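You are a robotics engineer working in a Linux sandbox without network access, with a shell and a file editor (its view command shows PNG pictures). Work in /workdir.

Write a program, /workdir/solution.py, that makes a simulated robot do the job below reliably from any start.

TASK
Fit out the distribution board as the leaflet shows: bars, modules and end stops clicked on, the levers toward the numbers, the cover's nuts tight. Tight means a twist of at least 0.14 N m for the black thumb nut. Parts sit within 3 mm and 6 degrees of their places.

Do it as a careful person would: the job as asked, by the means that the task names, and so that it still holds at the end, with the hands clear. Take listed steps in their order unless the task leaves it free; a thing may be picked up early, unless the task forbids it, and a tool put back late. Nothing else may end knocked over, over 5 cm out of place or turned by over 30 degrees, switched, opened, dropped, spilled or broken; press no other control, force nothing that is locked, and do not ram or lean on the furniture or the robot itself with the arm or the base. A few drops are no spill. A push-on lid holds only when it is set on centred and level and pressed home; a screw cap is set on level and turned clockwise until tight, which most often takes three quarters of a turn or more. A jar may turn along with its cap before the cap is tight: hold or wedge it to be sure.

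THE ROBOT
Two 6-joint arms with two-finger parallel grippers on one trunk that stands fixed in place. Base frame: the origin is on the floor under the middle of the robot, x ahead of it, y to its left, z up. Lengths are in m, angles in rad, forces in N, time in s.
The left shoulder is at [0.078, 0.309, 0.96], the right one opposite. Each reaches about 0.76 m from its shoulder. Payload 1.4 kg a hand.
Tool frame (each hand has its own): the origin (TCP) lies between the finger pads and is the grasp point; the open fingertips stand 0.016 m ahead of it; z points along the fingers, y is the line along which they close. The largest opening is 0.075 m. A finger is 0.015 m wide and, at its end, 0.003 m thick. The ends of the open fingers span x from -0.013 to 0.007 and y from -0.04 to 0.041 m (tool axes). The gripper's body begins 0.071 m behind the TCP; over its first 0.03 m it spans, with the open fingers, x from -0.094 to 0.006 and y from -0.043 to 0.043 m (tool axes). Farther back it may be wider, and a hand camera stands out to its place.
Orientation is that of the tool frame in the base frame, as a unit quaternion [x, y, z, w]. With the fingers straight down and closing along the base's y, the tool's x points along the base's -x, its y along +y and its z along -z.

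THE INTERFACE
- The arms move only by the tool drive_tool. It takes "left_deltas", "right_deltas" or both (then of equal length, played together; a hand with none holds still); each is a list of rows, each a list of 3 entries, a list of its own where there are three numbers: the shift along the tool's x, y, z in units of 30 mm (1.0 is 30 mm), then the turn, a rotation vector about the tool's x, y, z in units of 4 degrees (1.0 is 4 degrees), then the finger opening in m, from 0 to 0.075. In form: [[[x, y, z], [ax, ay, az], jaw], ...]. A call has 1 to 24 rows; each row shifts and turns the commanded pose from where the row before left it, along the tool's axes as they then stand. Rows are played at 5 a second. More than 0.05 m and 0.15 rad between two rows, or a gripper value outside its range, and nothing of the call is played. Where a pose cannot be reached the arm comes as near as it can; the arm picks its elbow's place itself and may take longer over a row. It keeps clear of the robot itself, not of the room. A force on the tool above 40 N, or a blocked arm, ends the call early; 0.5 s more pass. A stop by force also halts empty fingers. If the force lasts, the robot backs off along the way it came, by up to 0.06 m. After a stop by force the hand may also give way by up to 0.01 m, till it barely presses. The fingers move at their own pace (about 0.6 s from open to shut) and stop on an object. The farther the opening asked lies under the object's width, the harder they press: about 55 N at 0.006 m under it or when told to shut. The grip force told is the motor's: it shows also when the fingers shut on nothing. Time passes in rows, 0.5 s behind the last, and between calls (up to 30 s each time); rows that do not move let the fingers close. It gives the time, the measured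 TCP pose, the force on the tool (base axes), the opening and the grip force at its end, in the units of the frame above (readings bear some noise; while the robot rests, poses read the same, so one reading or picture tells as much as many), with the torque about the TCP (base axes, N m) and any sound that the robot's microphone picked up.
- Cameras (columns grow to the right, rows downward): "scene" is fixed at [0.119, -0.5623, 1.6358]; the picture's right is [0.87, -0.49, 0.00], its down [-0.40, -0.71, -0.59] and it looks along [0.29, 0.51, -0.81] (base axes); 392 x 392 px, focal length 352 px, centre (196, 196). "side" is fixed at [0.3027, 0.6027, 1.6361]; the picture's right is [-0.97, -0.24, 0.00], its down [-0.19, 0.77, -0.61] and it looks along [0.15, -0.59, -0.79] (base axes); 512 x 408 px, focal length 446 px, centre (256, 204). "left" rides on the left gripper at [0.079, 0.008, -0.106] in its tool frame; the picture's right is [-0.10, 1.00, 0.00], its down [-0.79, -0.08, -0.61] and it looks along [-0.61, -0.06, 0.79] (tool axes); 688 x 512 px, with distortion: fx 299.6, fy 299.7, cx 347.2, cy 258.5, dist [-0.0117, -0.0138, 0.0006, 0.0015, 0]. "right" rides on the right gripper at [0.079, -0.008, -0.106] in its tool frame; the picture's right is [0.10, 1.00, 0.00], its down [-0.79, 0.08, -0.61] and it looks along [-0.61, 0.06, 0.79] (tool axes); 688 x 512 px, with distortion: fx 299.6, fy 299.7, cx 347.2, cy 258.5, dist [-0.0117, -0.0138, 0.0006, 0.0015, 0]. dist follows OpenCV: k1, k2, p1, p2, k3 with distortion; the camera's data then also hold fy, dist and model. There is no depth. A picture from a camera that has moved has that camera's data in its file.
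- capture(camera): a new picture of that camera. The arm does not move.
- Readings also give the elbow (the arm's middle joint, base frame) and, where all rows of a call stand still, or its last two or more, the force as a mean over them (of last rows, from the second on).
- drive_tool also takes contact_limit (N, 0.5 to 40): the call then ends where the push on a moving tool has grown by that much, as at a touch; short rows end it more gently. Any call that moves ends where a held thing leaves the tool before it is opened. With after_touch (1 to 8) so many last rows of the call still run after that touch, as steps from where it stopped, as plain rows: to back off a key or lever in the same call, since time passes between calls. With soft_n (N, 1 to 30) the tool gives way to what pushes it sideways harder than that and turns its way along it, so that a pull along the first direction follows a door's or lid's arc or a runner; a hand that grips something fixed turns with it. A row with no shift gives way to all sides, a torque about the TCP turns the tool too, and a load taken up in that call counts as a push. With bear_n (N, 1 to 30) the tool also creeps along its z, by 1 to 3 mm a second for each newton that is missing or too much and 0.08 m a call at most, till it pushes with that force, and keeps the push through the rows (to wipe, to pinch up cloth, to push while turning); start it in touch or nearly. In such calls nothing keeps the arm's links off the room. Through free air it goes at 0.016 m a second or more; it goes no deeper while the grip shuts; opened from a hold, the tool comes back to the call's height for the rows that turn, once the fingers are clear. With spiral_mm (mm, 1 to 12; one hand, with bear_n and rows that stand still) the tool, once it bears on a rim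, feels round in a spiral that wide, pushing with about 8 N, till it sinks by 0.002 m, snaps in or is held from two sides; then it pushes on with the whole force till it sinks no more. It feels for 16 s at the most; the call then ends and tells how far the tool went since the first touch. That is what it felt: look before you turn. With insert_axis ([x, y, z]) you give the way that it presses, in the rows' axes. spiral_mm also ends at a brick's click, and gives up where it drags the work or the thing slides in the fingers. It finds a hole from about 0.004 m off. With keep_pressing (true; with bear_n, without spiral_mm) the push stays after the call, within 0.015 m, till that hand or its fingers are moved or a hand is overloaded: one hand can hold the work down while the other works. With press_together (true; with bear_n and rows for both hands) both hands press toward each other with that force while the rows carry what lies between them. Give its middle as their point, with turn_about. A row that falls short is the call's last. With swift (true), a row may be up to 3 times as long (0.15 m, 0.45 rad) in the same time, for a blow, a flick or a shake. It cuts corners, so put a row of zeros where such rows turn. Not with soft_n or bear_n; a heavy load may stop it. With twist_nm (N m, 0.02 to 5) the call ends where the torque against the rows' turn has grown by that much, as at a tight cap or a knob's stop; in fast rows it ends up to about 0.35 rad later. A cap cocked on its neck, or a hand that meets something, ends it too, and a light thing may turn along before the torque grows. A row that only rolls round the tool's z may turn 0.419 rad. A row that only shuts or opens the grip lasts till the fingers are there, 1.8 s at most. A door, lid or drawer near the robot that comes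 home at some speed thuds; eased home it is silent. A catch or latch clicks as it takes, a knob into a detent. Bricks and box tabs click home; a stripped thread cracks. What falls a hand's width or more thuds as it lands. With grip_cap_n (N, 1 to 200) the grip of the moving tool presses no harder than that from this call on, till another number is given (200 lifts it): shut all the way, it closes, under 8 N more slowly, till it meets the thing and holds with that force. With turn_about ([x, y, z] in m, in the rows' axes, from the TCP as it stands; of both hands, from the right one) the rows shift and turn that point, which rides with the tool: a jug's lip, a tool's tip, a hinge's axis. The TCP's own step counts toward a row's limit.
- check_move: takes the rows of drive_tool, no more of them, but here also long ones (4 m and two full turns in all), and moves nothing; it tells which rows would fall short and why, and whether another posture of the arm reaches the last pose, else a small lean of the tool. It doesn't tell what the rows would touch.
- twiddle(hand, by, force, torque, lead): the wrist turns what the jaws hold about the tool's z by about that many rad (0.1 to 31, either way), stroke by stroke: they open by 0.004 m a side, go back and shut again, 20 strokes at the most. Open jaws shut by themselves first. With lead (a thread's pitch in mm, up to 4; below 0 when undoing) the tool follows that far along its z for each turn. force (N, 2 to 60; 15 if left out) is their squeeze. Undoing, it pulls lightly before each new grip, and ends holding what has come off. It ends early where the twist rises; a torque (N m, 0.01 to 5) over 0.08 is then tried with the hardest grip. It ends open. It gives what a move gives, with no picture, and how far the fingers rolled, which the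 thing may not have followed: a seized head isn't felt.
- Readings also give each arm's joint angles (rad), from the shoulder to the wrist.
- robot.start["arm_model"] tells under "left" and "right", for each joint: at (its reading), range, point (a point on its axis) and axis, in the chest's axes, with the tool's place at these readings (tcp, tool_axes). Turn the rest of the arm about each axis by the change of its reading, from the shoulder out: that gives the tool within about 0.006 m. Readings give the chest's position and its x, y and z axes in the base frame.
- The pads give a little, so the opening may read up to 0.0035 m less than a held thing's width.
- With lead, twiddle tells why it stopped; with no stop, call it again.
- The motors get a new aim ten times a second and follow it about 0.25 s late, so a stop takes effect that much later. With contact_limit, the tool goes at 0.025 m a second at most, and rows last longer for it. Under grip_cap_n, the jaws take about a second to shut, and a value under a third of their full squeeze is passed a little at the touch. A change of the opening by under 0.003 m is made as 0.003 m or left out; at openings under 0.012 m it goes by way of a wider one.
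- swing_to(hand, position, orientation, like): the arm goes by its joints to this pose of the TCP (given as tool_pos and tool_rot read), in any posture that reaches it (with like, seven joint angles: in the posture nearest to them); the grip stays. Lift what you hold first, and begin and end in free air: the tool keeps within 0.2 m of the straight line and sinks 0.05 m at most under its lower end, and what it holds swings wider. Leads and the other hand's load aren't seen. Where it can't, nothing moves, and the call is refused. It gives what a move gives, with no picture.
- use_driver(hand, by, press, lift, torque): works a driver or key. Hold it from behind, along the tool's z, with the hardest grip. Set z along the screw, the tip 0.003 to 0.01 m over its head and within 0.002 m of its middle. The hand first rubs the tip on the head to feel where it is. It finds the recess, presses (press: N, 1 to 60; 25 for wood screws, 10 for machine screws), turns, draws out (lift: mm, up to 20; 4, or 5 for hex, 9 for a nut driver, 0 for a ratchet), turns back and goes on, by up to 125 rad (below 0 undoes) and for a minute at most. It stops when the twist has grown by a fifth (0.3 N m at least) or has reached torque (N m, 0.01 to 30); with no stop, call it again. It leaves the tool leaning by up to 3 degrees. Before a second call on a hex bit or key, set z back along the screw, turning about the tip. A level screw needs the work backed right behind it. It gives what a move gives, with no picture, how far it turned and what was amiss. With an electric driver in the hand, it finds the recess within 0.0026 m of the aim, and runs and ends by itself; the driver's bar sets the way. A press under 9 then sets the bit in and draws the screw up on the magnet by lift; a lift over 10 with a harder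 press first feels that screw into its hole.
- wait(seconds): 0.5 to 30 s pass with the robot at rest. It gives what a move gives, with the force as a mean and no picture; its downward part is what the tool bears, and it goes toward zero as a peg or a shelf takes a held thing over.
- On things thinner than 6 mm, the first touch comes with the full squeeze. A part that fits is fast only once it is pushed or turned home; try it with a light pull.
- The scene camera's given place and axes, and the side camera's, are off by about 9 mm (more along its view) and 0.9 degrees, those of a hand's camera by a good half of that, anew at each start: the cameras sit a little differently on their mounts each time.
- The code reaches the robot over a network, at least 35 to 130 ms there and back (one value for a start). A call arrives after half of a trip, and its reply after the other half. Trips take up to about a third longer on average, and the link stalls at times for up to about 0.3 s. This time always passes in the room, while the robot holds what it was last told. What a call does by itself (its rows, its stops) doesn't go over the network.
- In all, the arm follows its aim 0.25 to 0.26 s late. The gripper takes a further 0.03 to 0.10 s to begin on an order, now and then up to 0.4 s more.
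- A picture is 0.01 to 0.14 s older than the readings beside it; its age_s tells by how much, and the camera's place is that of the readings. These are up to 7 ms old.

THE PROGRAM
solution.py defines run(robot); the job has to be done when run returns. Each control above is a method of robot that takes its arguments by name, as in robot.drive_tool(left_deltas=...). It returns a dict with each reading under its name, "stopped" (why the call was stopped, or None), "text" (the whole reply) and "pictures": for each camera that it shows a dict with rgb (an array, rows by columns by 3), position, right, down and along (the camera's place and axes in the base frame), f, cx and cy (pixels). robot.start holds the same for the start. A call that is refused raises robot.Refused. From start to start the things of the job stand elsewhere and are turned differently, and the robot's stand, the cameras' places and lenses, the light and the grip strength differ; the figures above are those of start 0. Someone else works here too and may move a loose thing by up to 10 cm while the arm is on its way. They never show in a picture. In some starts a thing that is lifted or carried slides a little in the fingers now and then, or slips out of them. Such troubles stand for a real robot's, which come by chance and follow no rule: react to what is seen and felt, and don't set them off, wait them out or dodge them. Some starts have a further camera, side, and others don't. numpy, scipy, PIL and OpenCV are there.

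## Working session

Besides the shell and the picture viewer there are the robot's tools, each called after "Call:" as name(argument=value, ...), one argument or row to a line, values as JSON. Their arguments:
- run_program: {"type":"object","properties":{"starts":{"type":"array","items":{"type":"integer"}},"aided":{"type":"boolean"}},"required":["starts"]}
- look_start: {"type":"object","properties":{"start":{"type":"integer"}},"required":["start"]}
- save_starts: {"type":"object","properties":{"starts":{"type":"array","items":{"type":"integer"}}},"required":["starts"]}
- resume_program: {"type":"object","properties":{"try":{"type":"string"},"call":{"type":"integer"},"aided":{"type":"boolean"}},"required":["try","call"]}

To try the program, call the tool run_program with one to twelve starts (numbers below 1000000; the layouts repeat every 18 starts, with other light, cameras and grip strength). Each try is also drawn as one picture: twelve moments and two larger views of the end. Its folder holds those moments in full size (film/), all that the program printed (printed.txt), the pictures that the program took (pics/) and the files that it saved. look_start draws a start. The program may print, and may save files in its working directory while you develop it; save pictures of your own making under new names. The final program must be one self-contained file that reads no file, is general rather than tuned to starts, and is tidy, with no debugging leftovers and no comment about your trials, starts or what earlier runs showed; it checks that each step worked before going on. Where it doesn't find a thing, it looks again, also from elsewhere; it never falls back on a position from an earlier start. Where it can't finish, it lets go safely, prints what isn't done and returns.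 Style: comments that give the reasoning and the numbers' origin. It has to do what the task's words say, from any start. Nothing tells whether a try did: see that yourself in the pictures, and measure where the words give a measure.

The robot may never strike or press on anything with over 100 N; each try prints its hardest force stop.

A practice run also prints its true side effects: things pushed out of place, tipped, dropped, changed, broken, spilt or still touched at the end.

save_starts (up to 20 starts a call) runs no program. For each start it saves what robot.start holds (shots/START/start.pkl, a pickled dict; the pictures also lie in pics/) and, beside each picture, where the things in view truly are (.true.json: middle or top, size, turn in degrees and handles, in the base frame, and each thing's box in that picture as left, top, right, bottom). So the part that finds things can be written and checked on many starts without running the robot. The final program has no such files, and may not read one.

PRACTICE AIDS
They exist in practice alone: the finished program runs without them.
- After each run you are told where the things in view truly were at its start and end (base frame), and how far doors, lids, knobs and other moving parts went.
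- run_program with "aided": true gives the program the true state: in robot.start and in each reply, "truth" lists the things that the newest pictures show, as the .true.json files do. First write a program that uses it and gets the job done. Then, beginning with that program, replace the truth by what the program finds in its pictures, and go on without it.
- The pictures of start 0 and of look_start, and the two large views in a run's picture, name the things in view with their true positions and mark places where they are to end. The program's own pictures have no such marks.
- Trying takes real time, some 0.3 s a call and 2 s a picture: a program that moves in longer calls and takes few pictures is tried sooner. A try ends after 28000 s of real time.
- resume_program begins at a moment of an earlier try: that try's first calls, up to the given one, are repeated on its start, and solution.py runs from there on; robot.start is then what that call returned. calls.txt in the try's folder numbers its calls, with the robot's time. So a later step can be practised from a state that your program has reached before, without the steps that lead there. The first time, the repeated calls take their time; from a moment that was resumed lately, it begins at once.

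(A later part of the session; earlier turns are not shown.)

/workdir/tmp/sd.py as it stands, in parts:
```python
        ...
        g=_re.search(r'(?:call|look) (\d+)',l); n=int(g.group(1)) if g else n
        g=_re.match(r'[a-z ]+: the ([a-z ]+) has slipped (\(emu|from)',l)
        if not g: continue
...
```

```bash
cd /workdir; cat src/l_plan.py
```

```text
# ---------------------------------------------------------------------------
# Planning a thing's way to its seat. A thing may lie on its side, or where
# only one arm reaches, so it may have to be set down or handed over on the way.
# ---------------------------------------------------------------------------
JAW_ROOM = 12 * MM  # how much wider than the thing the jaws are when they come and go
TIGHT_ROOM = 5 * MM  # the same in the board and wherever else there is little space
AMPLE_ROOM = 20 * MM  # and where there is plenty: far out, the hand comes down up to 5 mm off
SET_DOWN_COST, HAND_OVER_COST = 1.0, 1.2
MOST_DROP = 5 * MM
MEETING = np.array([0.38, 0.0, TABLE_Z + 0.2])  # where the hands meet: high enough to clear the board with either

# One move of a plan: what to do with which arm, the thing's pose then, the tool's pose in the thing's frame,
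# the thing's width between the jaws, how much wider these are when open, and how they lean until they shut.
Step = namedtuple("Step", "verb arm T grasp width room lean")


def hand_spheres(tools, widths):
    """A few balls (centres, radii) round each of a stack of hands, for a quick test of two hands against each other."""
    finger = np.array([(0, 3, 10, 5), (-7, 4, -3, 11), (-12, 6, -20, 17), (-20, 10, -40, 24)])
    body = [(x, y, -75, 36) for x in (-20, -70) for y in (-20, 20)] + [(-44, 0, -130, 45), (-44, 0, -185, 50), (85, 0, -120, 38)]
    balls = np.vstack([finger, finger * (1, -1, 1, 1), body]) * MM
    centres = balls[:, :3] + widths[:, None, None] / 2 * np.outer([1] * 4 + [-1] * 4 + [0] * len(body), Y)
    return np.einsum("nij,nkj->nki", tools[:, :3, :3], centres) + tools[:, None, :3, 3], balls[:, 3]


def lacking_height(hand):
    """How much higher a hand has to be for its fingertips and its body to stay above the table."""
    return max(0.0, 0.8 * MM - height_of(hand), 4 * MM - height_of(hand[2:]))


def leaning(angle):
    """A turn of the tool about its pads, toward one of the fingers."""
    return pose(PAD, rx(angle)) @ pose(-PAD)


class Planner:
    """Shortest chains over holds (an arm with a grasp). Reach is tested for all at once, room only where it matters."""

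    def __init__(self, scene, thing, doubt=0.0, without=(), away_from=None):
        self.scene, self.thing, self.arms, self.away_from = scene, thing, scene.arms, away_from
        self.obstacles = [other for other in scene.others(thing) if other not in without]
        self.holder = next((arm for arm in self.arms if arm.held is thing), None)
        grasps = Grasps.of(thing.kind, not self.holder and bool(thing.T[2, 2] < -0.5))
        self.G, self.width, cost = grasps.T, grasps.width, grasps.cost
        if self.holder:
            self.G, self.width = np.vstack([self.G, [inv(self.holder.grip)]]), np.append(self.width, self.holder.holding)
            cost = np.append(cost, 0.0)
        self.count = len(self.G)
        # After a failure some noise in the costs makes the next plan differ from the last.
        self.cost = np.tile(cost, 2) + doubt * np.random.default_rng().random(2 * self.count)
        if self.holder:
            self.cost[[self.count - 1, -1]] = np.inf

    def arm(self, hold):
        return self.arms[hold // self.count]

    def hand(self, hold, T, room=0.0, back=0.0):
        g = hold % self.count
        return hand_at(self.arm(hold).side, T @ self.G[g] @ pose(-back * Z), min(self.width[g] + room, WIDE_OPEN))

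    def reach(self, T, care, way_out, chosen=None, lean=0.0):
        """The cost of each hold with the thing at each of a stack of poses. The hand has to get away by `way_out`
        too: straight up, or if that is negative back along its fingers. A tilted hand and a nearly straight elbow
        make for less exact work, which counts by `care`."""
        chosen = np.arange(self.count) if chosen is None else chosen
        tools = T[None] @ (self.G[chosen, None] @ leaning(lean))
        away = tools.copy()
        away[..., :3, 3] += way_out * (Z if way_out > 0 else tools[..., :3, 2])
        costs = np.full((2, self.count, len(T)), np.inf, np.float32)
        for cost, arm in zip(costs, self.arms):
            room = np.minimum(*(arm.calibration.rough_motors(arm.side, poses_)[1] for poses_ in (tools, away)))
            tilt = np.arccos(np.clip(-tools[..., 2, 2], -1, 1))
            cost[chosen] = np.where(room > 0.1, care * tilt ** 2 + (4 + 14 * care) * np.maximum(0, 0.45 - room) ** 2, np.inf)
            for failed in (T for other, T in self.scene.letdowns if other is arm):
                cost[chosen] += 0.7 * np.exp(-np.square((tools - failed)[..., :3, :] * (2, 2, 2, 50)).sum((-2, -1)))
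            if way_out < 0:  # each wrist stays on its own side, and above the things on the table
                wrist = tools[..., :3, 3] + tools[..., :3, :3] @ WRIST
                cost[chosen] += np.where((arm.side * (wrist[..., 1] - MEETING[1]) > 0.06) & (wrist[..., 2] > MEETING[2]), 0, np.inf)
        return costs.reshape(2 * self.count, len(T))

    def crowding(self, hold, hand, least):
        """A cost for the hand's nearness to other things; infinite under the least gap."""
        if lacking_height(hand) or gap(links_at(self.arm(hold).side, hand[2].T), self.obstacles, 6 * MM) < 5 * MM:
            return np.inf
        free = clearance(hand, self.obstacles, 10 * MM)
        return np.inf if free < least else 0.5 * (1 - free / (10 * MM)) ** 2

    def passage(self, hold, tool, room, least):
        """The crowding of a hand that shuts or opens. Its broad fingers would pinch a thing that stands behind the one meant."""
        side, width = self.arm(hold).side, self.width[hold % self.count]
        cost = self.crowding(hold, hand_at(side, tool, width + room), least)
        return cost if cost == np.inf else max(cost, self.crowding(hold, hand_at(side, tool, width - 2 * MM), min(least, 2 * MM)))

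    def access(self, hold, T, lean=0.0):
        """A cost for getting the open jaws round the thing, and how much room they can have."""
        g, side = hold % self.count, self.arm(hold).side
        tool, itself = T @ self.G[g] @ leaning(lean), [Body(self.thing.shape, T)]
        ways = [(JAW_ROOM, 2 if self.thing.flat else 0.8, 0.1 + abs(lean)), (TIGHT_ROOM, 0.8, 0.6 + abs(lean))]
        if self.thing.flat:  # jaws that lean leave less of a gap as seen from above, so they need the room most
            ways.insert(0, (AMPLE_ROOM, 2 if lean else 7, 0.0))
        # The arm is soft, so a fingertip that meets the base's floor some millimetres early just rests there.
        for rise, (room, least, extra) in itertools.product((0,) if self.thing.flat else (1, 3), ways):
            higher = shifted(tool, rise * MM * Z)
            if not lean or clearance(hand_at(side, higher, self.width[g] + room), itself, 2 * MM) > min(least, 2) * MM / 2:
                cost = self.passage(hold, higher, room, least * MM)
                if cost < np.inf:
                    # A finger that comes down close by a module's nose may land on it.
                    cost += 1 - clearance(hand_at(side, tool, self.width[g] + AMPLE_ROOM), itself, 5 * MM) / (5 * MM)
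                    return cost + extra + 0.4 * rise + 3 * self.hidden(hold, shifted(tool, 0.025 * Z), T) ** 2, room
        return np.inf, 0.0

    def hidden(self, hold, tool, T):
        """The share of the thing that others hide from the hand's camera."""
        camera, points = (tool @ self.arm(hold).mount)[:3, 3], self.thing.shape.points
        rays = apply(T, points[::max(1, len(points) // 20)]) - camera
        reach = np.linalg.norm(rays, axis=1)
        near = [other for other in self.obstacles if norm(other.middle() - camera) < other.shape.radius + reach.max()]
        return np.mean(cast(near, camera, rays / reach[:, None], TABLE)[0] < reach - 5 * MM)

    def starts(self):
        """The cost of taking the thing from where it lies with each hold, and the manner: the lean and the jaws' room.

        The cover lies beyond the reach of an upright hand, but its thin rib lines up with leaning jaws as they shut.
        A thing that is propped up does not need jaws that slant just as it does, either.
        """
        if self.holder:
            return np.where(np.arange(2 * self.count) == (self.arms.index(self.holder) + 1) * self.count - 1, 0.0, np.inf), None
        thing = self.thing
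        most = 35 if thing.shape is COVER else 0 if thing.flat else 10
        leans = np.arange(-most, most + 1, 5) * DEG
        cost = self.cost[:, None] + np.hstack([self.reach(thing.T[None], 0.3, 0.04, lean=lean) + abs(lean) for lean in leans])
        room = np.zeros(cost.shape)
        for hold, k in zip(*np.nonzero(np.isfinite(cost))):
            extra, room[hold, k] = self.access(hold, thing.T, leans[k])
            cost[hold, k] += extra
        return cost.min(1), [(leans[k], room[hold, k]) for hold, k in enumerate(cost.argmin(1))]

    def finishes(self, seat):
        """The cost of fitting the thing with each hold, and which of its like poses that is for.

        The bars' holders are so far off that a bar may have to lean a little until it is pressed on.
        """
        leans = (0, 4, -4, 8, -8) if is_bar(self.thing) else (0,)
        targets = np.array([seat @ turn @ pose(R=ry(lean * DEG)) for turn in self.thing.kind.same for lean in leans])
        cost = self.reach(targets, 1.2, 0.04) + np.tile(np.square(leans) / 25, len(self.thing.kind.same))
        if self.thing.shape is NUT:  # there has to be room to turn it
            cost += np.max([self.reach(targets @ pose(R=rz(angle * DEG)), 1.2, 0.01) for angle in (-30, 30)], 0)
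        cost[cost > cost.min(1, keepdims=True) + 1] = np.inf
        for hold, k in zip(*np.nonzero(np.isfinite(cost))):
            # The jaws' pads give by a millimetre, so a finger that laps onto a neighbour's face would catch on it.
            least = (0.3 if hold % self.count == self.count - 1 and self.holder else 1.5) * MM
            cost[hold, k] += self.crowding(hold, self.hand(hold, targets[k], -2 * MM), least) / 2
            if np.isfinite(cost[hold, k]):
                cost[hold, k] += self.crowding(hold, self.hand(hold, targets[k], TIGHT_ROOM), least - 1 * MM) / 2
        return cost.min(1), targets[cost.argmin(1)]

    def free_places(self):
        """Spots on the bare table that suit the left arm, the right arm or both, each with its distance to the nearest
        thing or to the table's edge."""
        scene = self.scene
        low, high = scene.table_low + 0.04, np.minimum(scene.table_high - 0.04, (0.2, 0.5))
        spots = np.mgrid[low[0]:high[0]:0.015, low[1]:high[1]:0.015].reshape(2, -1).T
        edge = np.minimum(spots - scene.table_low, scene.table_high - spots).min(1)
        spots = apply(scene.base.T, np.column_stack([spots, np.zeros(len(spots))]))
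        outlines = [footprint(body) for body in self.obstacles]
        free = np.array([min(-cv2.pointPolygonTest(outline, (x, y), True) for outline in outlines) for x, y, _ in spots])
        free = np.minimum(free, 0.8 * edge)
        left, right = (np.linalg.norm((spots - shoulder(side))[:, :2], axis=1) for side in (1, -1))
        usable, places = (free > 0.025) & (np.minimum(left, right) < 0.56), []
        if self.away_from:
            usable &= np.linalg.norm(spots - self.away_from.middle(), axis=1) > 0.22
        for distance in (np.maximum(left, right), left, right) * 8:
            if usable.any():
                k = np.where(usable, np.minimum(free, 0.07) - 0.4 * np.maximum(0, distance - 0.42), -1).argmax()
                places.append((spots[k], free[k]))
                usable &= np.linalg.norm(spots - spots[k], axis=1) > 0.04
        return places

    def set_downs(self):
        """Poses on the table, the cost of each hold at each, and how far the thing would drop because the fingertips
        meet the table first. Such a hold cannot take it up again."""
        kind, places, targets = self.thing.kind, self.free_places(), [None]
        costs, drops = [np.full((2 * self.count, 1), np.inf, np.float32)], [np.zeros((2 * self.count, 1), np.float32)]
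        yaws = turns(2, np.arange(0, 360, 30) * DEG)
        for rest in kind.rests[kind.shape is BUSBAR:]:  # the busbar cannot stand on its pins
            drop = np.float32([lacking_height(self.hand(g, shifted(rest, TABLE_Z * Z), JAW_ROOM)) for g in range(self.count)])
            above, drop = np.nonzero(drop < MOST_DROP)[0], np.tile(drop, 2)[:, None]
            for spot, free in places if len(above) else ():
                stack = poses(spot, yaws) @ rest
                stack = stack[[clearance([Body(kind.shape, T)], self.obstacles, 0.012) >= 0.012 for T in stack]]
                targets += list(stack)
                costs.append(self.reach(stack, 0.3, 0.04, above) + np.float32(3 * max(0, 0.07 - free)) + drop / MOST_DROP)
                drops.append(drop.repeat(len(stack), 1))
        return targets, np.hstack(costs), np.hstack(drops)

    def hand_overs(self):
        """For each pair of a left and a right grasp, the cost of holding the thing with both, and its pose then."""
        targets = poses(MEETING, Rotation.random(400, random_state=0).as_matrix()) @ pose(-self.thing.shape.middle)
        left, right = np.split(np.hstack([self.reach(part, 0.1, -0.04) for part in np.split(targets, 8)]), 2)
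        centres, radii = hand_spheres(self.G, self.width + JAW_ROOM / 2)
        costs, best = np.full((self.count, self.count), np.inf, np.float32), np.zeros((self.count, self.count), int)
        for g in range(self.count):
            free = (cdist(centres[g], centres.reshape(-1, 3)).reshape(len(radii), self.count, -1) - radii).min(2)
            free = (free - radii[:, None]).min(0)
            both = left[g] + right[free > 0]
            costs[g, free > 0] = both.min(1) + 0.3 * np.maximum(0, 1 - free[free > 0] / 0.015)
            best[g, free > 0] = both.argmin(1)
        return costs, best, targets

    def hands_fit(self, a, b):
        """Whether each of two hands can come and go along its fingers while the other holds the thing."""
        here = np.eye(4)
        return all(clearance(self.hand(moving, here, JAW_ROOM, back), self.hand(still, here), 5 * MM) > 4 * MM
                   and clearance(self.hand(moving, here, JAW_ROOM, back), [Body(self.thing.shape, here)], 3 * MM) > 2 * MM
                   for moving, still in ((a, b), (b, a)) for back in (0, 0.015, 0.035))

    def step(self, verb, hold, T, lean=0.0, room=JAW_ROOM):
        return Step(verb, self.arm(hold), T, self.G[hold % self.count], self.width[hold % self.count], room, lean)

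    def plan(self, seat, park=False):
        """The cheapest steps to the seat, if there are any. To park the thing, they begin by setting it down."""
        (start, manners), n = self.starts(), self.count
        finish, seats = self.finishes(seat)
        if DEBUG: self.total = np.inf
        if not (np.isfinite(start).any() and np.isfinite(finish).any()):
            return []

        def picking(hold):
            return [] if self.holder else [self.step("pick", hold, self.thing.T, *manners[hold])]

        hold = (start + finish).argmin()
        if start[hold] + finish[hold] < start.min() + finish.min() + SET_DOWN_COST and not park:
            if DEBUG: self.total = (start + finish)[hold]
            return picking(hold) + [self.step("fit", hold, seats[hold])]
        places, on_table, drops = self.set_downs()
        pairs, best, meetings = self.hand_overs()
        checked = set()
        for _ in range(600):
            # Costs after 0, 1, 2 and 3 changes of hold, with the way each was reached.
            levels, ways = [start], []
            for level in range(3):
                have = np.nonzero(np.isfinite(levels[-1]))[0]
                if not len(have) or (level == 2 and np.isfinite(levels[2] + finish).any()):
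                    break
                put = levels[-1][have, None] + on_table[have]
                taken = np.where(drops > 0, np.float32(np.inf), on_table) + put.min(0) + np.float32(SET_DOWN_COST)
                given = np.vstack([pairs + levels[-1][n:], pairs.T + levels[-1][:n]]) + np.float32(HAND_OVER_COST)
                if park and level == 0:
                    given[:] = np.inf
                place, giver = taken.argmin(1), given.argmin(1) + n * (np.arange(2 * n) < n)
                by_table = taken.min(1) <= given.min(1)
                ways.append((np.where(by_table, have[put.argmin(0)][place], giver), np.where(by_table, place, -1)))
                levels.append(np.minimum(taken.min(1), given.min(1)) + self.cost)
            totals = np.array(levels) + finish
            totals[:int(park)] = np.inf
            level, hold = np.unravel_index(totals.argmin(), totals.shape)
            total, steps, sound = totals[level, hold], [self.step("fit", hold, seats[hold])], True
            if not np.isfinite(total):
                break
            for before, place in ways[:level][::-1]:
                before, place = before[hold], place[hold]
                if place >= 0:
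                    steps = [self.step("set down", before, places[place]), self.step("pick", hold, places[place])] + steps
                    for key in {(before, place), (hold, place)} - checked:
                        checked.add(key)
                        tool = shifted(places[place], 1.01 * drops[key] * Z) @ self.G[key[0] % n]
                        extra = self.passage(key[0], tool, JAW_ROOM, 5 * MM)
                        on_table[key] += extra
                        sound &= extra < 0.05
                else:
                    pair = min(before, hold), max(before, hold) - n
                    steps = [self.step("offer", before, meetings[best[pair]]), self.step("take", hold, meetings[best[pair]])] + steps
                    if not self.hands_fit(before, hold):
                        pairs[pair], sound = np.inf, False
                hold = before
            if sound:
                if DEBUG: self.total = total
                return picking(hold) + steps
        return []

    def way_down(self):
        """Where no chain leads on: a step that takes the thing anyhow, or lays it on a free spot just as it hangs from
        an upright hand, so that it may fall over; or None."""
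        arm = self.holder
        if not arm:
            start, manners = self.starts()
            return self.step("pick", start.argmin(), self.thing.T, *manners[start.argmin()]) if start.min() < np.inf else None
        for (spot, _), yaw in itertools.product(self.free_places(), np.arange(0, 360, 30) * DEG):
            tool = pose(spot, rz(yaw) @ DOWN)
            tool = shifted(tool, (1 * MM - height_of(arm.bodies(tool))) * Z)
            if (arm.calibration.motors(arm.side, shifted(tool, 0.04 * Z))[1] > 0.15
                    and clearance(arm.bodies(tool, arm.holding + JAW_ROOM), self.obstacles) > 0.01):
                return Step("lay down", arm, tool @ arm.grip, inv(arm.grip), arm.holding, JAW_ROOM, 0.0)
        return None

    def slides(self):
        """Level shifts along which the thing meets nothing and stays on the table."""
        thing, scene, shifts = self.thing, self.scene, []
        lifted = Body(thing.shape, shifted(thing.T, (not thing.flat) * 2 * MM * Z))
        least = min(5 * MM, clearance([lifted], self.obstacles) - 0.5 * MM)
        for angle in np.arange(0, 360, 15) * DEG + heading(scene.base.T):
            for length in (0.01, *np.arange(0.02, 0.22, 0.02)):
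                moved = Body(thing.shape, shifted(lifted.T, length * rz(angle) @ X))
                inside = [(apply(inv(scene.base.T), body.middle())[:2] - scene.table_low).min() for body in (thing, moved)]
                if clearance([moved], self.obstacles) < least or inside[1] < min(inside[0], 0.04):
                    break
                shifts.append(length * rz(angle) @ X)
        return shifts

    def finger_presses(self, arm, out):
        """Poses of the shut hand with a fingertip on the thing's top, the best first. Rolled on its side, the hand
        can tilt farthest and so reach farthest, but beyond 45 degrees it is the finger's smooth back that touches."""
        thing, found = self.thing, []
        top = thing.middle() + Z * (1 - cast([thing], thing.middle() + Z, -Z[None], TABLE)[0][0])
        ring = [7 * MM * rz(a) @ X - 1 * MM * Z for a in np.arange(6)]
        points = [top - d * out for d in np.arange(1, 6) * 8 * MM]
        points = [top] + [point for point in points if thing.shape.depth(apply(inv(thing.T), point + ring)).max() < 0]
        tips = np.vstack([apply(finger.T, finger.shape.corners) for finger in fingers_at(FINGERS, np.eye(4), 0)])
        tips = tips[tips[:, 2] > 0.016]
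        for swerve, tilt, roll in itertools.product(range(-30, 31, 15), range(0, 71, 5), range(-90, 91, 45)):
            R = rz(math.atan2(out[1], out[0]) + swerve * DEG) @ ry(-tilt * DEG) @ rz(math.pi + roll * DEG) @ DOWN
            lowest = tips[tips @ R[2] < (tips @ R[2]).min() + 0.1 * MM].mean(0)
            for point in points:
                T = pose(point - R @ lowest, R)
                room = arm.calibration.rough_motors(arm.side, T)[1]
                if room > 0.1:
                    found.append((0.3 * (tilt * DEG) ** 2 + (tilt > 45) + 4 * max(0, 0.45 - room) ** 2 + 10 * norm(point - top), T))
        return [T for _, T in sorted(found, key=lambda entry: entry[0])]

    def drag(self, steady=0.6):
        """A step that draws the thing, with a fingertip pressed on its top, to where a hand can take it, or failing
        that a good way nearer; or None. Lest it tip, its foot has to reach `steady` times its height ahead."""
        thing = self.thing
        arm = min(self.arms, key=lambda arm: norm(thing.middle() - shoulder(arm.side)))
        out = (thing.middle() - shoulder(arm.side)) * (1, 1, 0)
        height, foot = apply(thing.T, thing.shape.corners)[:, 2].max() - TABLE_Z, footprint(thing)
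        shifts = [shift for shift in (self.slides() if height < 0.04 else [])
                  if cv2.pointPolygonTest(foot, (thing.middle() + steady * height * unit(shift))[:2].tolist(), False) > 0]
        above = [g for g in range(self.count) if not lacking_height(self.hand(g, thing.T, JAW_ROOM))]
        if not (shifts and above):
            return None

        def free(T):
            hand = hand_at(arm.side, T, 0) + links_at(arm.side, T)
            return (arm.calibration.rough_motors(arm.side, T)[1] > 0.1 and gap(hand[2:], self.obstacles, 7 * MM) > 6 * MM
                    and clearance(hand[:2], self.obstacles, 4 * MM) > 3 * MM)

        presses = list(itertools.islice(filter(free, self.finger_presses(arm, unit(out))), 40))
        ends = np.array([shifted(thing.T, shift) for shift in shifts])
        picks = self.cost[:, None] + self.reach(ends, 0.3, 0.04, np.array(above))
        options = []
        for shift, end, cost in zip(shifts, ends, picks.T):
            holds = [hold for hold in np.argsort(cost)[:10 if thing.flat else 60] if np.isfinite(cost[hold])]
            worth = min((cost[hold] + self.access(hold, end)[0] for hold in holds), default=np.inf)
            if worth < np.inf or norm(out + shift) < norm(out) - 0.03 and norm(out) > 0.56:
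                options.append((min(worth, 10 * norm(out + shift)) + 3 * norm(shift), shift, end))
        for _, shift, end in sorted(options, key=lambda entry: entry[0]):
            for T in presses:
                if all(free(shifted(T, share * shift)) for share in np.arange(1, 0, -0.02 / norm(shift))):
                    return Step("drag", arm, end, inv(thing.T) @ T, 0.0, 0.0, 0.0)
        return None


def blocker_of(scene, thing, or_drag):
    """The loose thing that most keeps the hands from taking another, or with `or_drag` from even dragging it; or None."""
    side = 1 if thing.middle()[1] > 0 else -1
    way = thing.middle() + 0.07 * unit((shoulder(side) - thing.middle()) * (1, 1, 0))
    near = [other for other in scene.things if other is not thing and not other.fitted and other.shape is not COVER
            and norm(other.middle() - way) < 0.17]
    near.sort(key=lambda other: norm(other.middle() - way))
    for without in [[other] for other in near] + [near[:count] for count in range(2, len(near) + 1)]:
        planner = Planner(scene, thing, without=without)
        if np.isfinite(planner.starts()[0]).any() or or_drag and planner.drag():
            return min(without, key=lambda other: norm(other.middle() - shoulder(side)))
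    return None
```

```bash
cd /workdir; sed -n 150,300p dev/dv.py; cat dev/full.py dev/head.txt; cat tmp/ctx.py tmp/ends.py tmp/lastpics.py
```

```text
        if not ok:
            print('GAVE UP',name); go_on-=1
            if go_on<0: break
    else: save_state('p%d'%(k+1),scene,robot)
    robot.limit=robot.n+80; leave(scene); print('END t=%.0f calls %d'%(robot.t,robot.n))
    return scene

def grip_change(a,b):
    d=b@inv(a); return '%s%s'%(((apply(d,PAD)-PAD)/MM).round(1),(rotvec(d[:3,:3])/DEG).round(1))
def record_move(commands,part,q_before,reply):
    import inspect
    who=[f.function for f in inspect.stack(0)[2:5]]
    for a,qs in commands.items():
        pickle.dump(dict(n=a.robot.n,side=a.side,before=q_before[a],cmds=[qs[min(i,len(qs)-1)] for i in part],after=a.q,who=who,x=a.lag.x.copy(),held=a.held and a.held.kind.name,force=a.force,torque=a.torque,stopped=reply['stopped'],t=reply['time_s']),open('moves.pkl','ab'))
class Watchdog(Exception): pass

def truth_of(arm,thing,word,T=None):
    """true centre of the nearest thing with that word in its name, minus the believed one; board axes via the cover"""
    tr=arm.robot.__dict__.get('truth') or []
    c=[np.array(t['centre']) for t in tr if word in t['name']]
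    return min(c,key=lambda x:norm(x-thing.middle())) if c else None

def strip_test(arm,nut):
    arm.set_jaw(0.005,grip_cap_n=200)
    for k in range(3):
        tools=[twisted(arm.tool(),np.r_[0,0,0,0,0,-k*4*DEG],nut.middle()) for k in range(1,5)]
        try: arm.follow([arm.motors(T) for T in tools],free=False)
        except Trouble as e: print('   *',e); break
        print('   * full grip twist %.2f'%(arm.torque+cross(arm.tool()[:3,3]-nut.middle(),arm.force))[2],[t['yaw'] for t in arm.robot.truth or [] if 'nut' in t['name']])

def upgrade(sc):
    for a in sc.arms: a.__dict__.setdefault('played',0)
    sc.__dict__.setdefault('surveyed',True); sc.__dict__.setdefault('letdowns',[]); return sc
_load_state=load_state
def load_state(path,robot): return upgrade(_load_state(path,robot))

def emulate_slips(chance):
    """practice only: open the jaws at a random row early in some carries, to try the recovery"""
    import inspect
    rng=np.random.default_rng(); G=globals(); real_play,real_grip,real_rows=play,grip,Arm.rows
    def grip_(arm,thing,step):
        arm.fate=int(rng.integers(3,24)) if step.verb=='pick' and rng.random()<chance else 10**9
        return real_grip(arm,thing,step)
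    def rows_(arm,commands,jaw):
        r=real_rows(arm,commands,jaw)
        for x in r[arm.__dict__.get('open_at',99):]: x[2]=min(0.075,arm.holding+0.016)
        return r
    def play_(commands,**options):
        arm=next(iter(commands))
        if arm.held and inspect.stack(0)[2].function in('rise','travel'):
            qs=arm.within_limits(commands[arm]); k=arm.__dict__.get('fate',10**9)
            if k<min(len(qs),21):
                arm.open_at=k; arm.fate=10**9
                try: real_play({arm:(qs+qs[-1:]*3)[:k+3]})
                finally: arm.open_at=99
                arm.closed=1.0; print('DROP',arm.held.kind.name,arm.held.middle(),'height %.0f'%(height_of([arm.held])/MM),'call',arm.robot.n)
                raise Trouble('the %s has slipped (emulated)'%arm.held.kind.name)
            arm.fate=max(0,k-len(qs))
        return real_play(commands,**options)
    G['play'],G['grip'],Arm.rows=play_,grip_,rows_

def pics_of(run):
    """call number -> picture file"""
    run=glob.glob('/workdir/runs/*%s'%run)[-1]
    pics=[p for n,p in sorted((int(os.path.basename(p).split('_')[0]),p) for p in glob.glob(f'{run}/pics/*.png')) if n]
    calls=[int(l.split()[0]) for l in open(run+'/calls.txt') if 'capture' in l]
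    assert len(pics)==len(calls),(len(pics),len(calls))
    return dict(zip(calls,pics))
def survey_pics(run,after):
    P=pics_of(run); ns=[n for n in P if n>after]
    for i in range(len(ns)-11):
        if all(ns[i+2*k]+1==ns[i+2*k+1] for k in range(6)): return [P[n] for n in ns[i:i+12]],ns[i+11]

def after_drop(run,call):
    """the scene and the views of the first survey after a call; the state is the one saved after that survey"""
    d=glob.glob('/workdir/runs/*%s'%run)[-1]; pics,last=survey_pics(run,call)
    ns=sorted(int(os.path.basename(p)[1:-6]) for p in glob.glob(d+'/a*.state'))
    sc,viewer=offline(d+'/a%d.state'%max(n for n in ns if n<=call),int(d.split('start')[1]))
    for a in sc.arms: a.held=None
    views=[]
    for l,r in zip(pics[::2],pics[1::2]):
        viewer(r,.05); views.append([viewer(l,.05),viewer(r,.05)])
    views=[v for k in (0,3,4,2,5,1) for v in views[k]]
    return sc,views,viewer
def drop_thing(sc,name,near):
    t=min((t for t in sc.things if t.kind.name==name and not t.fitted),key=lambda t:norm(t.middle()[:2]-near)); sc.things.remove(t); return t
import sys; sys.path.insert(0,'/workdir/dev'); import build; lib=build.load(); globals().update({k:v for k,v in vars(lib).items() if not k.startswith('__')})
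lib.DEBUG=1
@logged
def run(robot): dev_run(robot,per_part=400)
import sys; sys.path.insert(0,'/workdir/dev'); import build; lib=build.load(); globals().update({k:v for k,v in vars(lib).items() if not k.startswith('__')})
"""python tmp/ctx.py RUNPREFIX 'regex' before after"""
import sys,glob,re
for f in sorted(glob.glob('runs/%s*/log.txt'%sys.argv[1])):
    L=[]; look=''
    for l in open(f):
        l=l.rstrip()
        if l.startswith('   [look'): look=l.split()[1]; continue
        if l.startswith(('STATE','   anchor')) or "'heard': 'snap'" in l or re.match(r'  [a-z]',l) and not l.startswith('  missing') and 'PROPPED' not in l and float(l.split()[-1])>1.4: continue
        L.append(look.rjust(4)+' '+re.sub(r' +',' ',l).replace('[ ','[')[:135])
    last=-1
    for i,l in enumerate(L):
        if re.search(sys.argv[2],l):
            a=max(i-int(sys.argv[3]),last+1)
            if a>last+1 or last<0: print('###',f.split('/')[1])
            last=i+int(sys.argv[4]); print('\n'.join(L[a:last+1]))
import sys,glob
from PIL import Image, ImageDraw
pre=sys.argv[1]
ds=sorted(glob.glob(f'runs/{pre}_start*'))
W=Image.new('RGB',(4*400,((len(ds)+3)//4)*400))
for i,d in enumerate(ds):
    f=sorted(glob.glob(d+'/film/11_*.png'))[0]
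    im=Image.open(f).convert('RGB').crop((120,0,520,400))
    ImageDraw.Draw(im).text((4,4),d.split('/')[-1],fill=(255,255,0))
    W.paste(im,((i%4)*400,(i//4)*400))
W.save('tmp/a.png')
import sys,glob,json,cv2,numpy as np
ims=[]
for d in sorted(glob.glob('runs/'+sys.argv[1]+'_start*')):
    f=sorted(glob.glob(d+'/pics/*_left.png')+glob.glob(d+'/pics/*_right.png'),key=lambda f:int(f.split('/')[-1].split('_')[0]))[-1]
    im=cv2.imread(f)[::-1,::-1].copy(); h,w=im.shape[:2]
    im=cv2.resize(im[170:420,w//2-150:w//2+150],None,fx=1.33,fy=1.33,interpolation=cv2.INTER_CUBIC)
    cv2.putText(im,d.split('/')[-1]+' '+f.split('/')[-1],(4,18),0,0.5,(0,255,255),1); ims.append(im)
while len(ims)%4: ims.append(ims[0]*0)
cv2.imwrite('tmp/a.png',np.vstack([np.hstack(ims[i:i+4]) for i in range(0,len(ims),4)]))
```

```bash
cd /workdir; for d in runs/054_start* runs/052_start*; do echo "$d: $(grep -E '^(END|GAVE UP)' $d/log.txt | tr '\n' ' ') $(grep -cE '^[a-z ]+: ' $d/log.txt)"; done; echo; cat runs/054_start*/log.txt runs/052_start*/log.txt runs/055_start*/printed.txt | grep -E '^[a-z ]+: ' | sed -E 's/^[a-z ]+: //' | sed -E 's/(blue|green|red|yellow|leakage) (breaker)/X breaker/; s/(left|right)/L/' | cut -c1-70 | sort | uniq -c | sort -rn | head -40
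```

```text
runs/054_start132: END t=1859 calls 1051  2
runs/054_start133: END t=1885 calls 1139  5
runs/054_start134: END t=1797 calls 1063  2
runs/054_start135: END t=1712 calls 998  3
runs/054_start136: END t=1885 calls 1089  4
runs/054_start137: END t=1685 calls 1026  0
runs/054_start138: END t=1925 calls 1178  2
runs/054_start139: END t=1915 calls 1073  2
runs/054_start140: END t=1762 calls 1029  4
runs/054_start141: END t=1758 calls 1052  3
runs/054_start142: END t=1657 calls 952  2
runs/054_start143: END t=1783 calls 1060  4
runs/052_start120: END t=1881 calls 1195  3
runs/052_start121: END t=1970 calls 1150  3
runs/052_start122: GAVE UP busbar END t=1601 calls 1045  5
runs/052_start123: END t=1784 calls 1044  1
runs/052_start124: END t=1959 calls 1112  6
runs/052_start125: END t=2201 calls 1318  11
runs/052_start126: END t=1818 calls 1083  2
runs/052_start127: END t=2076 calls 1213  6
runs/052_start128: END t=2204 calls 1223  11
runs/052_start129: END t=2107 calls 1257  3
runs/052_start130: END t=1829 calls 1051  5
runs/052_start131: GAVE UP thumb nut END t=2453 calls 1554  17

     15 the cable entry is not where it was
     13 the X breaker has slipped from the L hand
     11 the end stop is not where it was
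      9 the fingers do not get round the nut
      9 something is in the way of the cover
      7 the thumb nut is not where it was
      5 there is no way to bring the X breaker to its seat
      5 the busbar is not where it was
      4 the jaws have missed the busbar
      4 the green bar has slipped from the L hand
      4 the fingers do not get round the thumb nut
      4 the fingers do not get round the X breaker
      3 the fingers do not get round the main switch
      3 the blank module is not where it was
      3 the L hand does not see the end stop
      3 the L hand does not see the blue bar
      2 there is no way to bring the end stop to its seat
      2 the thumb nut does not go in
      2 the main switch is not where it was
      2 the cable entry does not go in
      2 the blue bar is not where it was
      2 the X breaker is not where it was
      2 the L hand has missed the cable entry
      2 the L arm fell short
      2 the L arm cannot reach there
      2 something is in the way of the thumb nut
      2 something is in the way of the X breaker
      2 no free way for the L arm
      1 the nut is not down on the cover
      1 the fingers do not get round the end stop
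      1 the fingers do not get round the cable entry
      1 the fingers do not get round the blue bar
      1 the blue bar does not go in
      1 the L hand has missed the busbar
      1 something is in the way of the blue bar
```

```bash
cd /workdir; cat src/i_scene.py
```

```text
# ---------------------------------------------------------------------------
# What is known of the scene, and how pictures improve it
# ---------------------------------------------------------------------------
def calibrate_camera(arm, shots):
    """Where the camera truly sits on the hand, from the outlines of the fingers at some openings."""
    along, pivot = arm.mount[:3, 2], arm.mount[:3, 3]
    doubt = spread(4.5, 0.4)
    doubt[:3, :3] += np.outer(along, along) * (6 * MM) ** 2
    backdrop, T = pose((0, 0, 0.6), DOWN), arm.mount
    for _ in range(2):
        T, covariance, scores = pose(T[:3, 3], arm.mount[:3, :3]), doubt, []
        for picture, jaw in shots:
            found = fit(View(picture, T), fingers_at(FINGERS, np.eye(4), jaw), [Body(PALMS[arm.side], np.eye(4))],
                        backdrop, pivot, covariance + spread(0.1, 0.01))
            T, covariance = inv(found.move) @ T, found.covariance
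            scores.append(found.score)
    if np.median(scores) < 0.5:
        raise Trouble("the %s camera does not show its fingers clearly" % arm.name)
    arm.mount = T


def pose_doubt(thing, shift, turn):
    """The covariance of a loose thing's pose, from so many mm and degrees in the ways in which it is free."""
    return spread((shift, shift, 0.01), (0.01, 0.01, turn)) if thing.flat else spread(shift, 1.5 * turn)


def merit(thing, edges, colours):
    """How well a thing suits a picture, 2 at the most. A shadow may suit a black thing, and off the bare table white
    suits anywhere, so the colours count only as far as the edges bear them out."""
    return edges + min(colours, edges + (0.45 if thing.flat else 0.2))


def swivelled(grip, degrees):
    """A grip in which the thing has turned about the pads."""
    return twisted(grip, np.concatenate([np.zeros(3), degrees * DEG * Y]), PAD)


class Scene:
    def __init__(self, robot):
        self.calibration = Calibration()
        left, right = self.arms = [Arm(robot, name, self.calibration) for name in ("left", "right")]
        left.other, right.other = right, left
        self.base = Thing(BASE_KIND, self.calibration.board())
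        self.fixtures = []  # the busbar's stand, the leaflet and the robot's own platform
        self.table_low, self.table_high = np.array([-0.3, -0.6]), np.array([0.38, 0.6])  # in the board's frame
        self.things = []
        self.surveyed = False  # nothing has gone missing since the last look over the table
        self.letdowns = []  # the arm and the tool's pose of each step that has failed

    def view(self, arm, picture=None):
        """A new picture of a hand's camera."""
        view = View(picture or arm.picture(), None)
        view.arm, view.q, view.jaw = arm, arm.q, arm.width
        view.other_q, view.other_jaw = arm.other.q, arm.other.width
        self.place_camera(view)
        return view

    def place_camera(self, view):
        arm = view.arm
        tool, other = self.calibration.tool(arm.side, view.q), self.calibration.tool(-arm.side, view.other_q)
        view.T = tool @ arm.mount
        arm.carry()
        view.hand = (fingers_at(FINGER_MASKS, tool, view.jaw) + fingers_at(FINGER_MASKS, other, view.other_jaw)
                     + [Body(PALMS[arm.side], tool), Body(PALMS[-arm.side], other)])

    def board_parts(self):
        return [self.base] + [thing for thing in self.things if thing.fitted]

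    def anchor(self, view):
        """Learn the arm's errors from the base and the parts fitted to it."""
        calibration, pivot = self.calibration, self.base.T[:3, 3]
        calibration.move_to(view.arm.side, view.q)
        self.place_camera(view)
        H = -calibration.sensitivity(view.arm.side, view.q, pivot)
        prior = H @ calibration.P @ H.T + spread(0.1, 0.02)
        found = fit(view, self.board_parts(), [t for t in self.things if not t.fitted], TABLE, pivot, prior, True)
        if found.score > 0.45 and found.count > 60:
            calibration.learn(H, prior, found.twist, found.covariance)
            self.place_camera(view)
        if DEBUG: view.found = found

    def sight_base(self, view, guesses, doubt):
        """The best fit of the base from some guesses of its pose, as a sighting for the calibration; or None."""
        fits = [(fit(view, [Body(BASE, T)], [], TABLE, T[:3, 3], spread(20, 5), True, search=doubt), T) for T in guesses]
        fits = [(found.score, found, T) for found, T in fits if found.count > 120 and found.score > 0.52]
        if fits:
            _, found, T = max(fits, key=lambda entry: entry[0])
            return view.arm.side, view.q, view.arm.mount @ inv(view.T) @ found.move @ T, found.covariance
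        return None

    def calibrate(self, views):
        """Find the base in the survey's views, and from that the errors of both arms."""
        sightings = {}
        for view in views:
            self.place_camera(view)
            if any(seen.arm is view.arm for seen in sightings):
                # The slots in the rail repeat every 18 mm, so a fit can catch one slot off.
                guesses = [self.base.T @ pose((0, dy * MM, 0)) for dy in (0, 18, -18)]
            else:
                table = TableMap([view], TABLE, (0.3, -0.45), (0.75, 0.45))
                guesses = [T for _, T in table.candidates(BASE_KIND, BASE_KIND.rests[0], 4, angles=np.arange(-24, 25, 3) * DEG)]
            sighting = self.sight_base(view, guesses, spread((8, 8, 10), 1.5))
            if sighting:
                sightings[view] = sighting
                self.calibration.refit(sightings.values())
                self.base.T = self.calibration.board()
        if len({view.arm for view in sightings}) < 2:
            raise Trouble("the base is not seen by both hands")
        for view in views:
            self.place_camera(view)
        again = [self.sight_base(view, [self.base.T], spread(3, 0.5)) for view in views]
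        self.calibration.refit([sighting for sighting in again if sighting])
        self.base.T = self.calibration.board()
        self.calibration.fix_board()

    def others(self, thing):
        return [other for other in [self.base] + self.fixtures + self.things if other is not thing]

    def best_views(self, views, thing, count):
        """The views that show a thing largest and least hidden."""
        others, ranked = self.others(thing), []
        points = apply(thing.T, thing.shape.points[::max(1, len(thing.shape.points) // 25)])
        for view in views:
            rays = points - view.T[:3, 3]
            reach = np.linalg.norm(rays, axis=1)
            rays /= reach[:, None]
            shown = view.inside(view.project(points), 6) & (rays @ view.T[:3, 2] > 0.4)
            if shown.mean() > 0.5:
                shown &= cast(others + view.hand, view.T[:3, 3], rays, TABLE)[0] > reach - 3 * MM
                ranked.append((shown.mean() ** 2 / reach.mean(), view))
        return [view for worth, view in sorted(ranked, key=lambda entry: -entry[0])[:count] if worth > 0.4]

    def try_pose(self, views, kind, T, flat=True):
        """Refine a guess in the best views. Gives the thing and its merit."""
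        thing = Thing(kind, T)
        thing.flat = flat
        views, others = self.best_views(views, thing, 3), self.others(None)
        doubt, scores = pose_doubt(thing, 4, min(8.0, 0.35 / kind.shape.radius)), [(0.0, 1e-3)]
        for view in views + views[:1] * (not flat):
            pivot = thing.middle()
            prior = doubt + spread(1.2, 0.3)
            found = fit(view, [thing], others, TABLE, pivot, prior)
            colours, shown = colour_match(view, Body(kind.shape, found.move @ thing.T), others)
            scores.append((merit(thing, found.score, colours), shown + 0.05))
            if found.score > 0.4:
                gain = doubt @ np.linalg.inv(prior)
                thing.T = twisted(thing.T, gain @ found.twist, pivot)
                doubt = doubt - gain @ (prior - found.covariance) @ gain.T + pose_doubt(thing, 0.5, 0.5)
        scores, weights = np.transpose(scores)
        return thing, float(scores @ weights / weights.sum())

    def try_propped(self, views, thing):
        """A thing that lies on another is higher than on the table, and may lean: try some ways. It would not stay
        on anything much higher than the base's wall."""
        long_axis = thing.T[:3, np.argmax(thing.shape.high - thing.shape.low)]
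        tried = [(thing, 0.0)]
        for lean in (0, 25, -25):
            body = Body(thing.shape, twisted(thing.T, np.concatenate([3 * MM * Z, long_axis * lean * DEG]), thing.middle()))
            while clearance([body], self.others(None)) < -2 * MM:
                body.T = shifted(body.T, 2 * MM * Z)
            if height_of([body]) < (WALL_TOP + 6) * MM:
                found, score = self.try_pose(views, thing.kind, body.T, False)
                # In the white base, the edges of a white module can always be laid on some that are there.
                tried.append((found, score - 0.25 * is_module(thing.shape)))
        return max((entry for entry in tried if height_of(entry[:1]) > -4 * MM), key=lambda entry: entry[1])

    def forget(self, thing):
        self.things.remove(thing)
        self.surveyed = False

    def missing(self, kind):
        return kind.count - sum(thing.kind is kind for thing in self.things)

    def search(self, views, kinds, tumbled, rests=slice(None), in_base=False, enough=1.2):
        """Add the missing things of some kinds. Kinds that look alike compete for each place."""
        if not any(self.missing(kind) for kind in kinds):
            return
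        taken, tried = self.things + self.fixtures[1:] + [self.base] * (not in_base), []
        table = TableMap(views, self.base.T, self.table_low, self.table_high, taken)
        for kind in kinds:
            for k, rest in enumerate(kind.rests + kind.tumbles if tumbled else kind.rests[rests]) if self.missing(kind) else ():
                guesses = table.candidates(kind, rest, self.missing(kind) + 2, taken)
                for T in (T for score, T in guesses if score > 0.55 * guesses[0][0]):
                    thing, score = self.try_pose(views, kind, T)
                    if in_base and clearance([thing], self.others(None)) < -1 * MM:
                        thing, score = self.try_propped(views, thing)
                    tried.append((thing, score - 0.05 * (k >= len(kind.rests))))
        for thing, score in sorted(tried, key=lambda entry: -entry[1]):
            if score > enough and self.missing(thing.kind) and all(overlap(thing, other) < 0.3 for other in self.things):
                self.things.append(thing)
                thing.score = score
                self.reconsider(self.best_views(views, thing, 6), thing, 0.03)

    def agreement(self, views, body, others):
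        """How well edges and colours agree with a body that is already in place, 2 at the most."""
        scores = [fit(view, [body], others, TABLE, body.middle(), spread(1.0, 0.5)).score + colour_match(view, body, others)[0]
                  for view in views]
        return sum(scores) / max(len(scores), 1)

    def reconsider(self, views, thing, margin):
        """Change a thing for a look-alike that suits the views better by a margin. Gives whether it changed."""
        others = self.others(thing)
        best, change = self.agreement(views, thing, others) + margin, None
        if DEBUG and len(views) == 1 and look_alikes(thing): print('   * alike %s %.2f' % (thing.kind.name, best - margin), *['%s %.2f' % (kind.name[:3], self.agreement(views, Body(kind.shape, T), others)) for kind, T in look_alikes(thing)])
        for kind, T in look_alikes(thing):
            if kind is thing.kind or self.missing(kind) or any(t.kind is kind and not t.fitted for t in self.things):
                score = self.agreement(views, Body(kind.shape, T), others)
                if score > best:
                    best, change = score, (kind, T)
        if change:
            if DEBUG: print('   reconsidered', thing.kind.name, change[0].name, best)
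            kind, thing.T = change
            if kind is not thing.kind and not self.missing(kind):
                twin = next(t for t in self.things if t.kind is kind and not t.fitted)
                twin.kind, twin.shape = thing.kind, thing.shape
            thing.kind, thing.shape = kind, kind.shape
        return bool(change)

    def find_fixtures(self, views):
        """The table's edges, the leaflet behind the board, and the stand in front of it."""
        table = TableMap(views, self.base.T, self.table_low, self.table_high)
        wood = table.layer(0, WOOD) > 210
        xs, ys = table.places[:, 0, 0], table.places[0, :, 1]
        rows, columns = xs[wood.mean(1) > 0.2], ys[wood.mean(0) > 0.15]
        self.table_low, self.table_high = np.array([rows[0], columns[0]]), np.array([rows[-1], columns[-1]])
        # The leaflet is 0.42 m wide and leans back by 20 degrees, behind the room that the cover needs. It shows as a
        # stretch without wood, and with wood beside one end at least: glare may hide the other.
        stretch = np.pad(np.full(round(0.42 / table.CELL), -0.1), 6, constant_values=1)
        suits = np.convolve(table.layer(0, WOOD)[(xs > 0.31) & (xs < 0.34)].mean(0), stretch, "same")
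        y = ys[np.where(np.abs(ys) < 0.12, suits, -np.inf).argmax()] / MM
        leaflet = Shape([Solid([(x, y + dy, z) for x, z in ((297, 0), (405, 310), (480, 0)) for dy in (-220, 220)], "unknown")], 8)
        stand = Body(REST, self.base.T @ pose((-0.135, 0, 0)))  # where the search for it begins
        fits = [fit(view, [stand], [self.base], TABLE, stand.middle(), spread((4, 4, 0.3), (0.1, 0.1, 2)))
                for view in self.best_views(views, stand, 4)]
        found = max(fits, key=lambda found: found.score, default=None)
        if not found or found.score < 0.4:
            raise Trouble("the busbar's stand is not seen")
        self.fixtures = [Body(REST, found.move @ stand.T), Body(leaflet, self.base.T), Body(PLATFORM, np.eye(4))]

    def find_things(self, views, tumbled):
        """Make sure of the loose things that are known, and look for the others. `tumbled`: they may have fallen."""
        for thing in [thing for thing in self.things if not thing.fitted]:
            self.things.remove(thing)
            again, score = self.try_pose(views, thing.kind, thing.T, thing.flat)
            if score > 1.3:
                self.things.append(again)
                again.score = score
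        breakers = [KINDS[band + " breaker"] for band in ("yellow", "blue", "red", "green")]
        self.search(views, [KINDS["cover"]], tumbled)
        self.search(views, breakers, False, slice(1))
        self.search(views, [KINDS["busbar"]], tumbled, in_base=True, enough=1.0)
        for names, more in ((("blue bar", "green bar"), []), (("main switch", "leakage breaker", "blank module"), breakers),
                            (("end stop", "cable entry", "thumb nut"), [])):
            self.search(views, [KINDS[name] for name in names] + more * tumbled, tumbled)
        self.search(views, list(KINDS.values()), tumbled, in_base=tumbled, enough=1.0)

    def locate(self, view, thing, shift=3.0, turn=4.0):
        """Measure a loose thing anew; it may be so many mm and degrees from where it is believed. Gives its score."""
        calibration, pivot, others = self.calibration, thing.middle(), self.others(thing)
        H = -calibration.sensitivity(view.arm.side, view.q, pivot)
        doubt = pose_doubt(thing, shift, turn)
        prior = H @ calibration.P @ H.T + doubt + spread(0.1, 0.05)
        found = fit(view, [thing], others, TABLE, pivot, prior)
        # Against the light the colours fail, but edges that fit well are proof enough.
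        colours = max(colour_match(view, Body(thing.shape, found.move @ thing.T), others)[0], found.score - 0.25)
        if found.score > 0.4 and found.score + colours > 0.9:
            calibration.learn(H, prior, found.twist, found.covariance)
            thing.T = twisted(thing.T, doubt @ np.linalg.solve(prior, found.twist), pivot)
            if view.arm.other.held is thing:
                view.arm.other.grip = view.arm.other.first_grip = inv(view.arm.other.tool()) @ thing.T
            self.place_camera(view)
        if DEBUG: print('   locate', thing.kind.name, 'edges %.2f/%d colours %.2f' % (found.score, found.count, colours), found.twist[:3] / MM, found.twist[3:] / DEG)
        return merit(thing, found.score, colours)

    def locate_offered(self, view):
        """Measure the thing in the other hand, which may have swivelled unseen by that hand's own camera."""
        giver, options = view.arm.other, []
        thing, others = giver.held, self.others(giver.held)
        for angle in range(-30, 31, 10):
            T = giver.tool() @ swivelled(giver.grip, angle)
            found = fit(view, [Body(thing.shape, T)], others, TABLE, apply(T, thing.shape.middle), spread(4, 4))
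            colours = max(colour_match(view, Body(thing.shape, found.move @ T), others)[0], found.score - 0.25)
            options.append((found.score + colours - 0.003 * abs(angle), found.move @ T))
        score, T = max(options, key=lambda entry: entry[0])
        if DEBUG: print('   * offered', *['%.2f' % entry[0] for entry in options])
        if score < 1.1:
            raise Trouble("the %s hand does not see the %s" % (view.arm.name, thing.kind.name))
        giver.grip = giver.first_grip = inv(giver.tool()) @ T
        giver.grip_doubt = 1.5
        giver.carry()

    def fit_held(self, view, grip, doubt):
        """The best grip within about `doubt` mm or degrees of a given one, and its score. The flat jaws leave a thing
        little freedom but to slide and swivel."""
        thing, tool = view.arm.held, view.T @ inv(view.arm.mount)
        body, axes = Body(thing.shape, tool @ grip), np.kron(np.eye(2), tool[:3, :3])
        pivot = body.middle()
        prior = axes @ spread((doubt, 0.4, doubt), np.array([0.4, 1.4, 0.4]) * doubt) @ axes.T
        found = fit(view, [body], self.others(thing), TABLE, pivot, moved_covariance(prior, apply(tool, PAD), pivot))
        # Only its apparent size tells its distance, and bevelled edges make that 0.3 mm unsure. So a change of
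        # distance is believed as far as the thing is seen to have slid across the picture too.
        ray, twist = pivot - view.T[:3, 3], found.twist.copy()
        along = (twist[:3] @ unit(ray)) * unit(ray)
        unsure, slid = 0.3 * MM * norm(ray) / thing.shape.radius, norm(twist[:3] - along) + 0.3 * MM
        twist[:3] -= along * unsure ** 2 / (unsure ** 2 + slid ** 2)
        return found.score, inv(tool) @ twisted(body.T, twist, pivot)

    def locate_held(self, view):
        """Measure how the thing sits in the hand. One picture leaves some of that open, so the grip as it was first
        known is kept in mind until another suits the picture clearly better: then the thing has slid."""
        arm = view.arm
        shown = colour_match(view, arm.held, self.others(arm.held))[1] / max(colour_match(view, arm.held, [])[1], 1e-3)
        if shown < 0.55:
            return
        score, grip = self.fit_held(view, arm.first_grip, arm.grip_doubt)
        tries = [self.fit_held(view, swivelled(arm.grip, angle), 5.0) for angle in ((0,) if score > 0.4 else (0, -20, 20))]
        # Seen end on, a swivelled thing looks much the same, so the larger the swivel, the more proof it needs.
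        tries = [(found - 0.5 * norm(twist_between(arm.grip, T)[3:]), T) for found, T in tries]
        other_score, other = max(tries, key=lambda entry: entry[0])
        if DEBUG: print('   held', arm.held.kind.name, 'edges %.2f/0 shown %.2f' % (score, shown), grip_change(arm.first_grip, grip), 'wide %.2f' % other_score, grip_change(arm.first_grip, other))
        if other_score > max(score + 0.1, 0.42) and shown > 0.93:  # the edge of what hides it would pass for its own
            if DEBUG: print('   * slid', grip_change(arm.first_grip, other), '%.2f %.2f' % (score, other_score))
            arm.grip = arm.first_grip = other
            arm.grip_doubt = 1.5
        elif score > 0.4:
            arm.grip = grip
        arm.carry()
```

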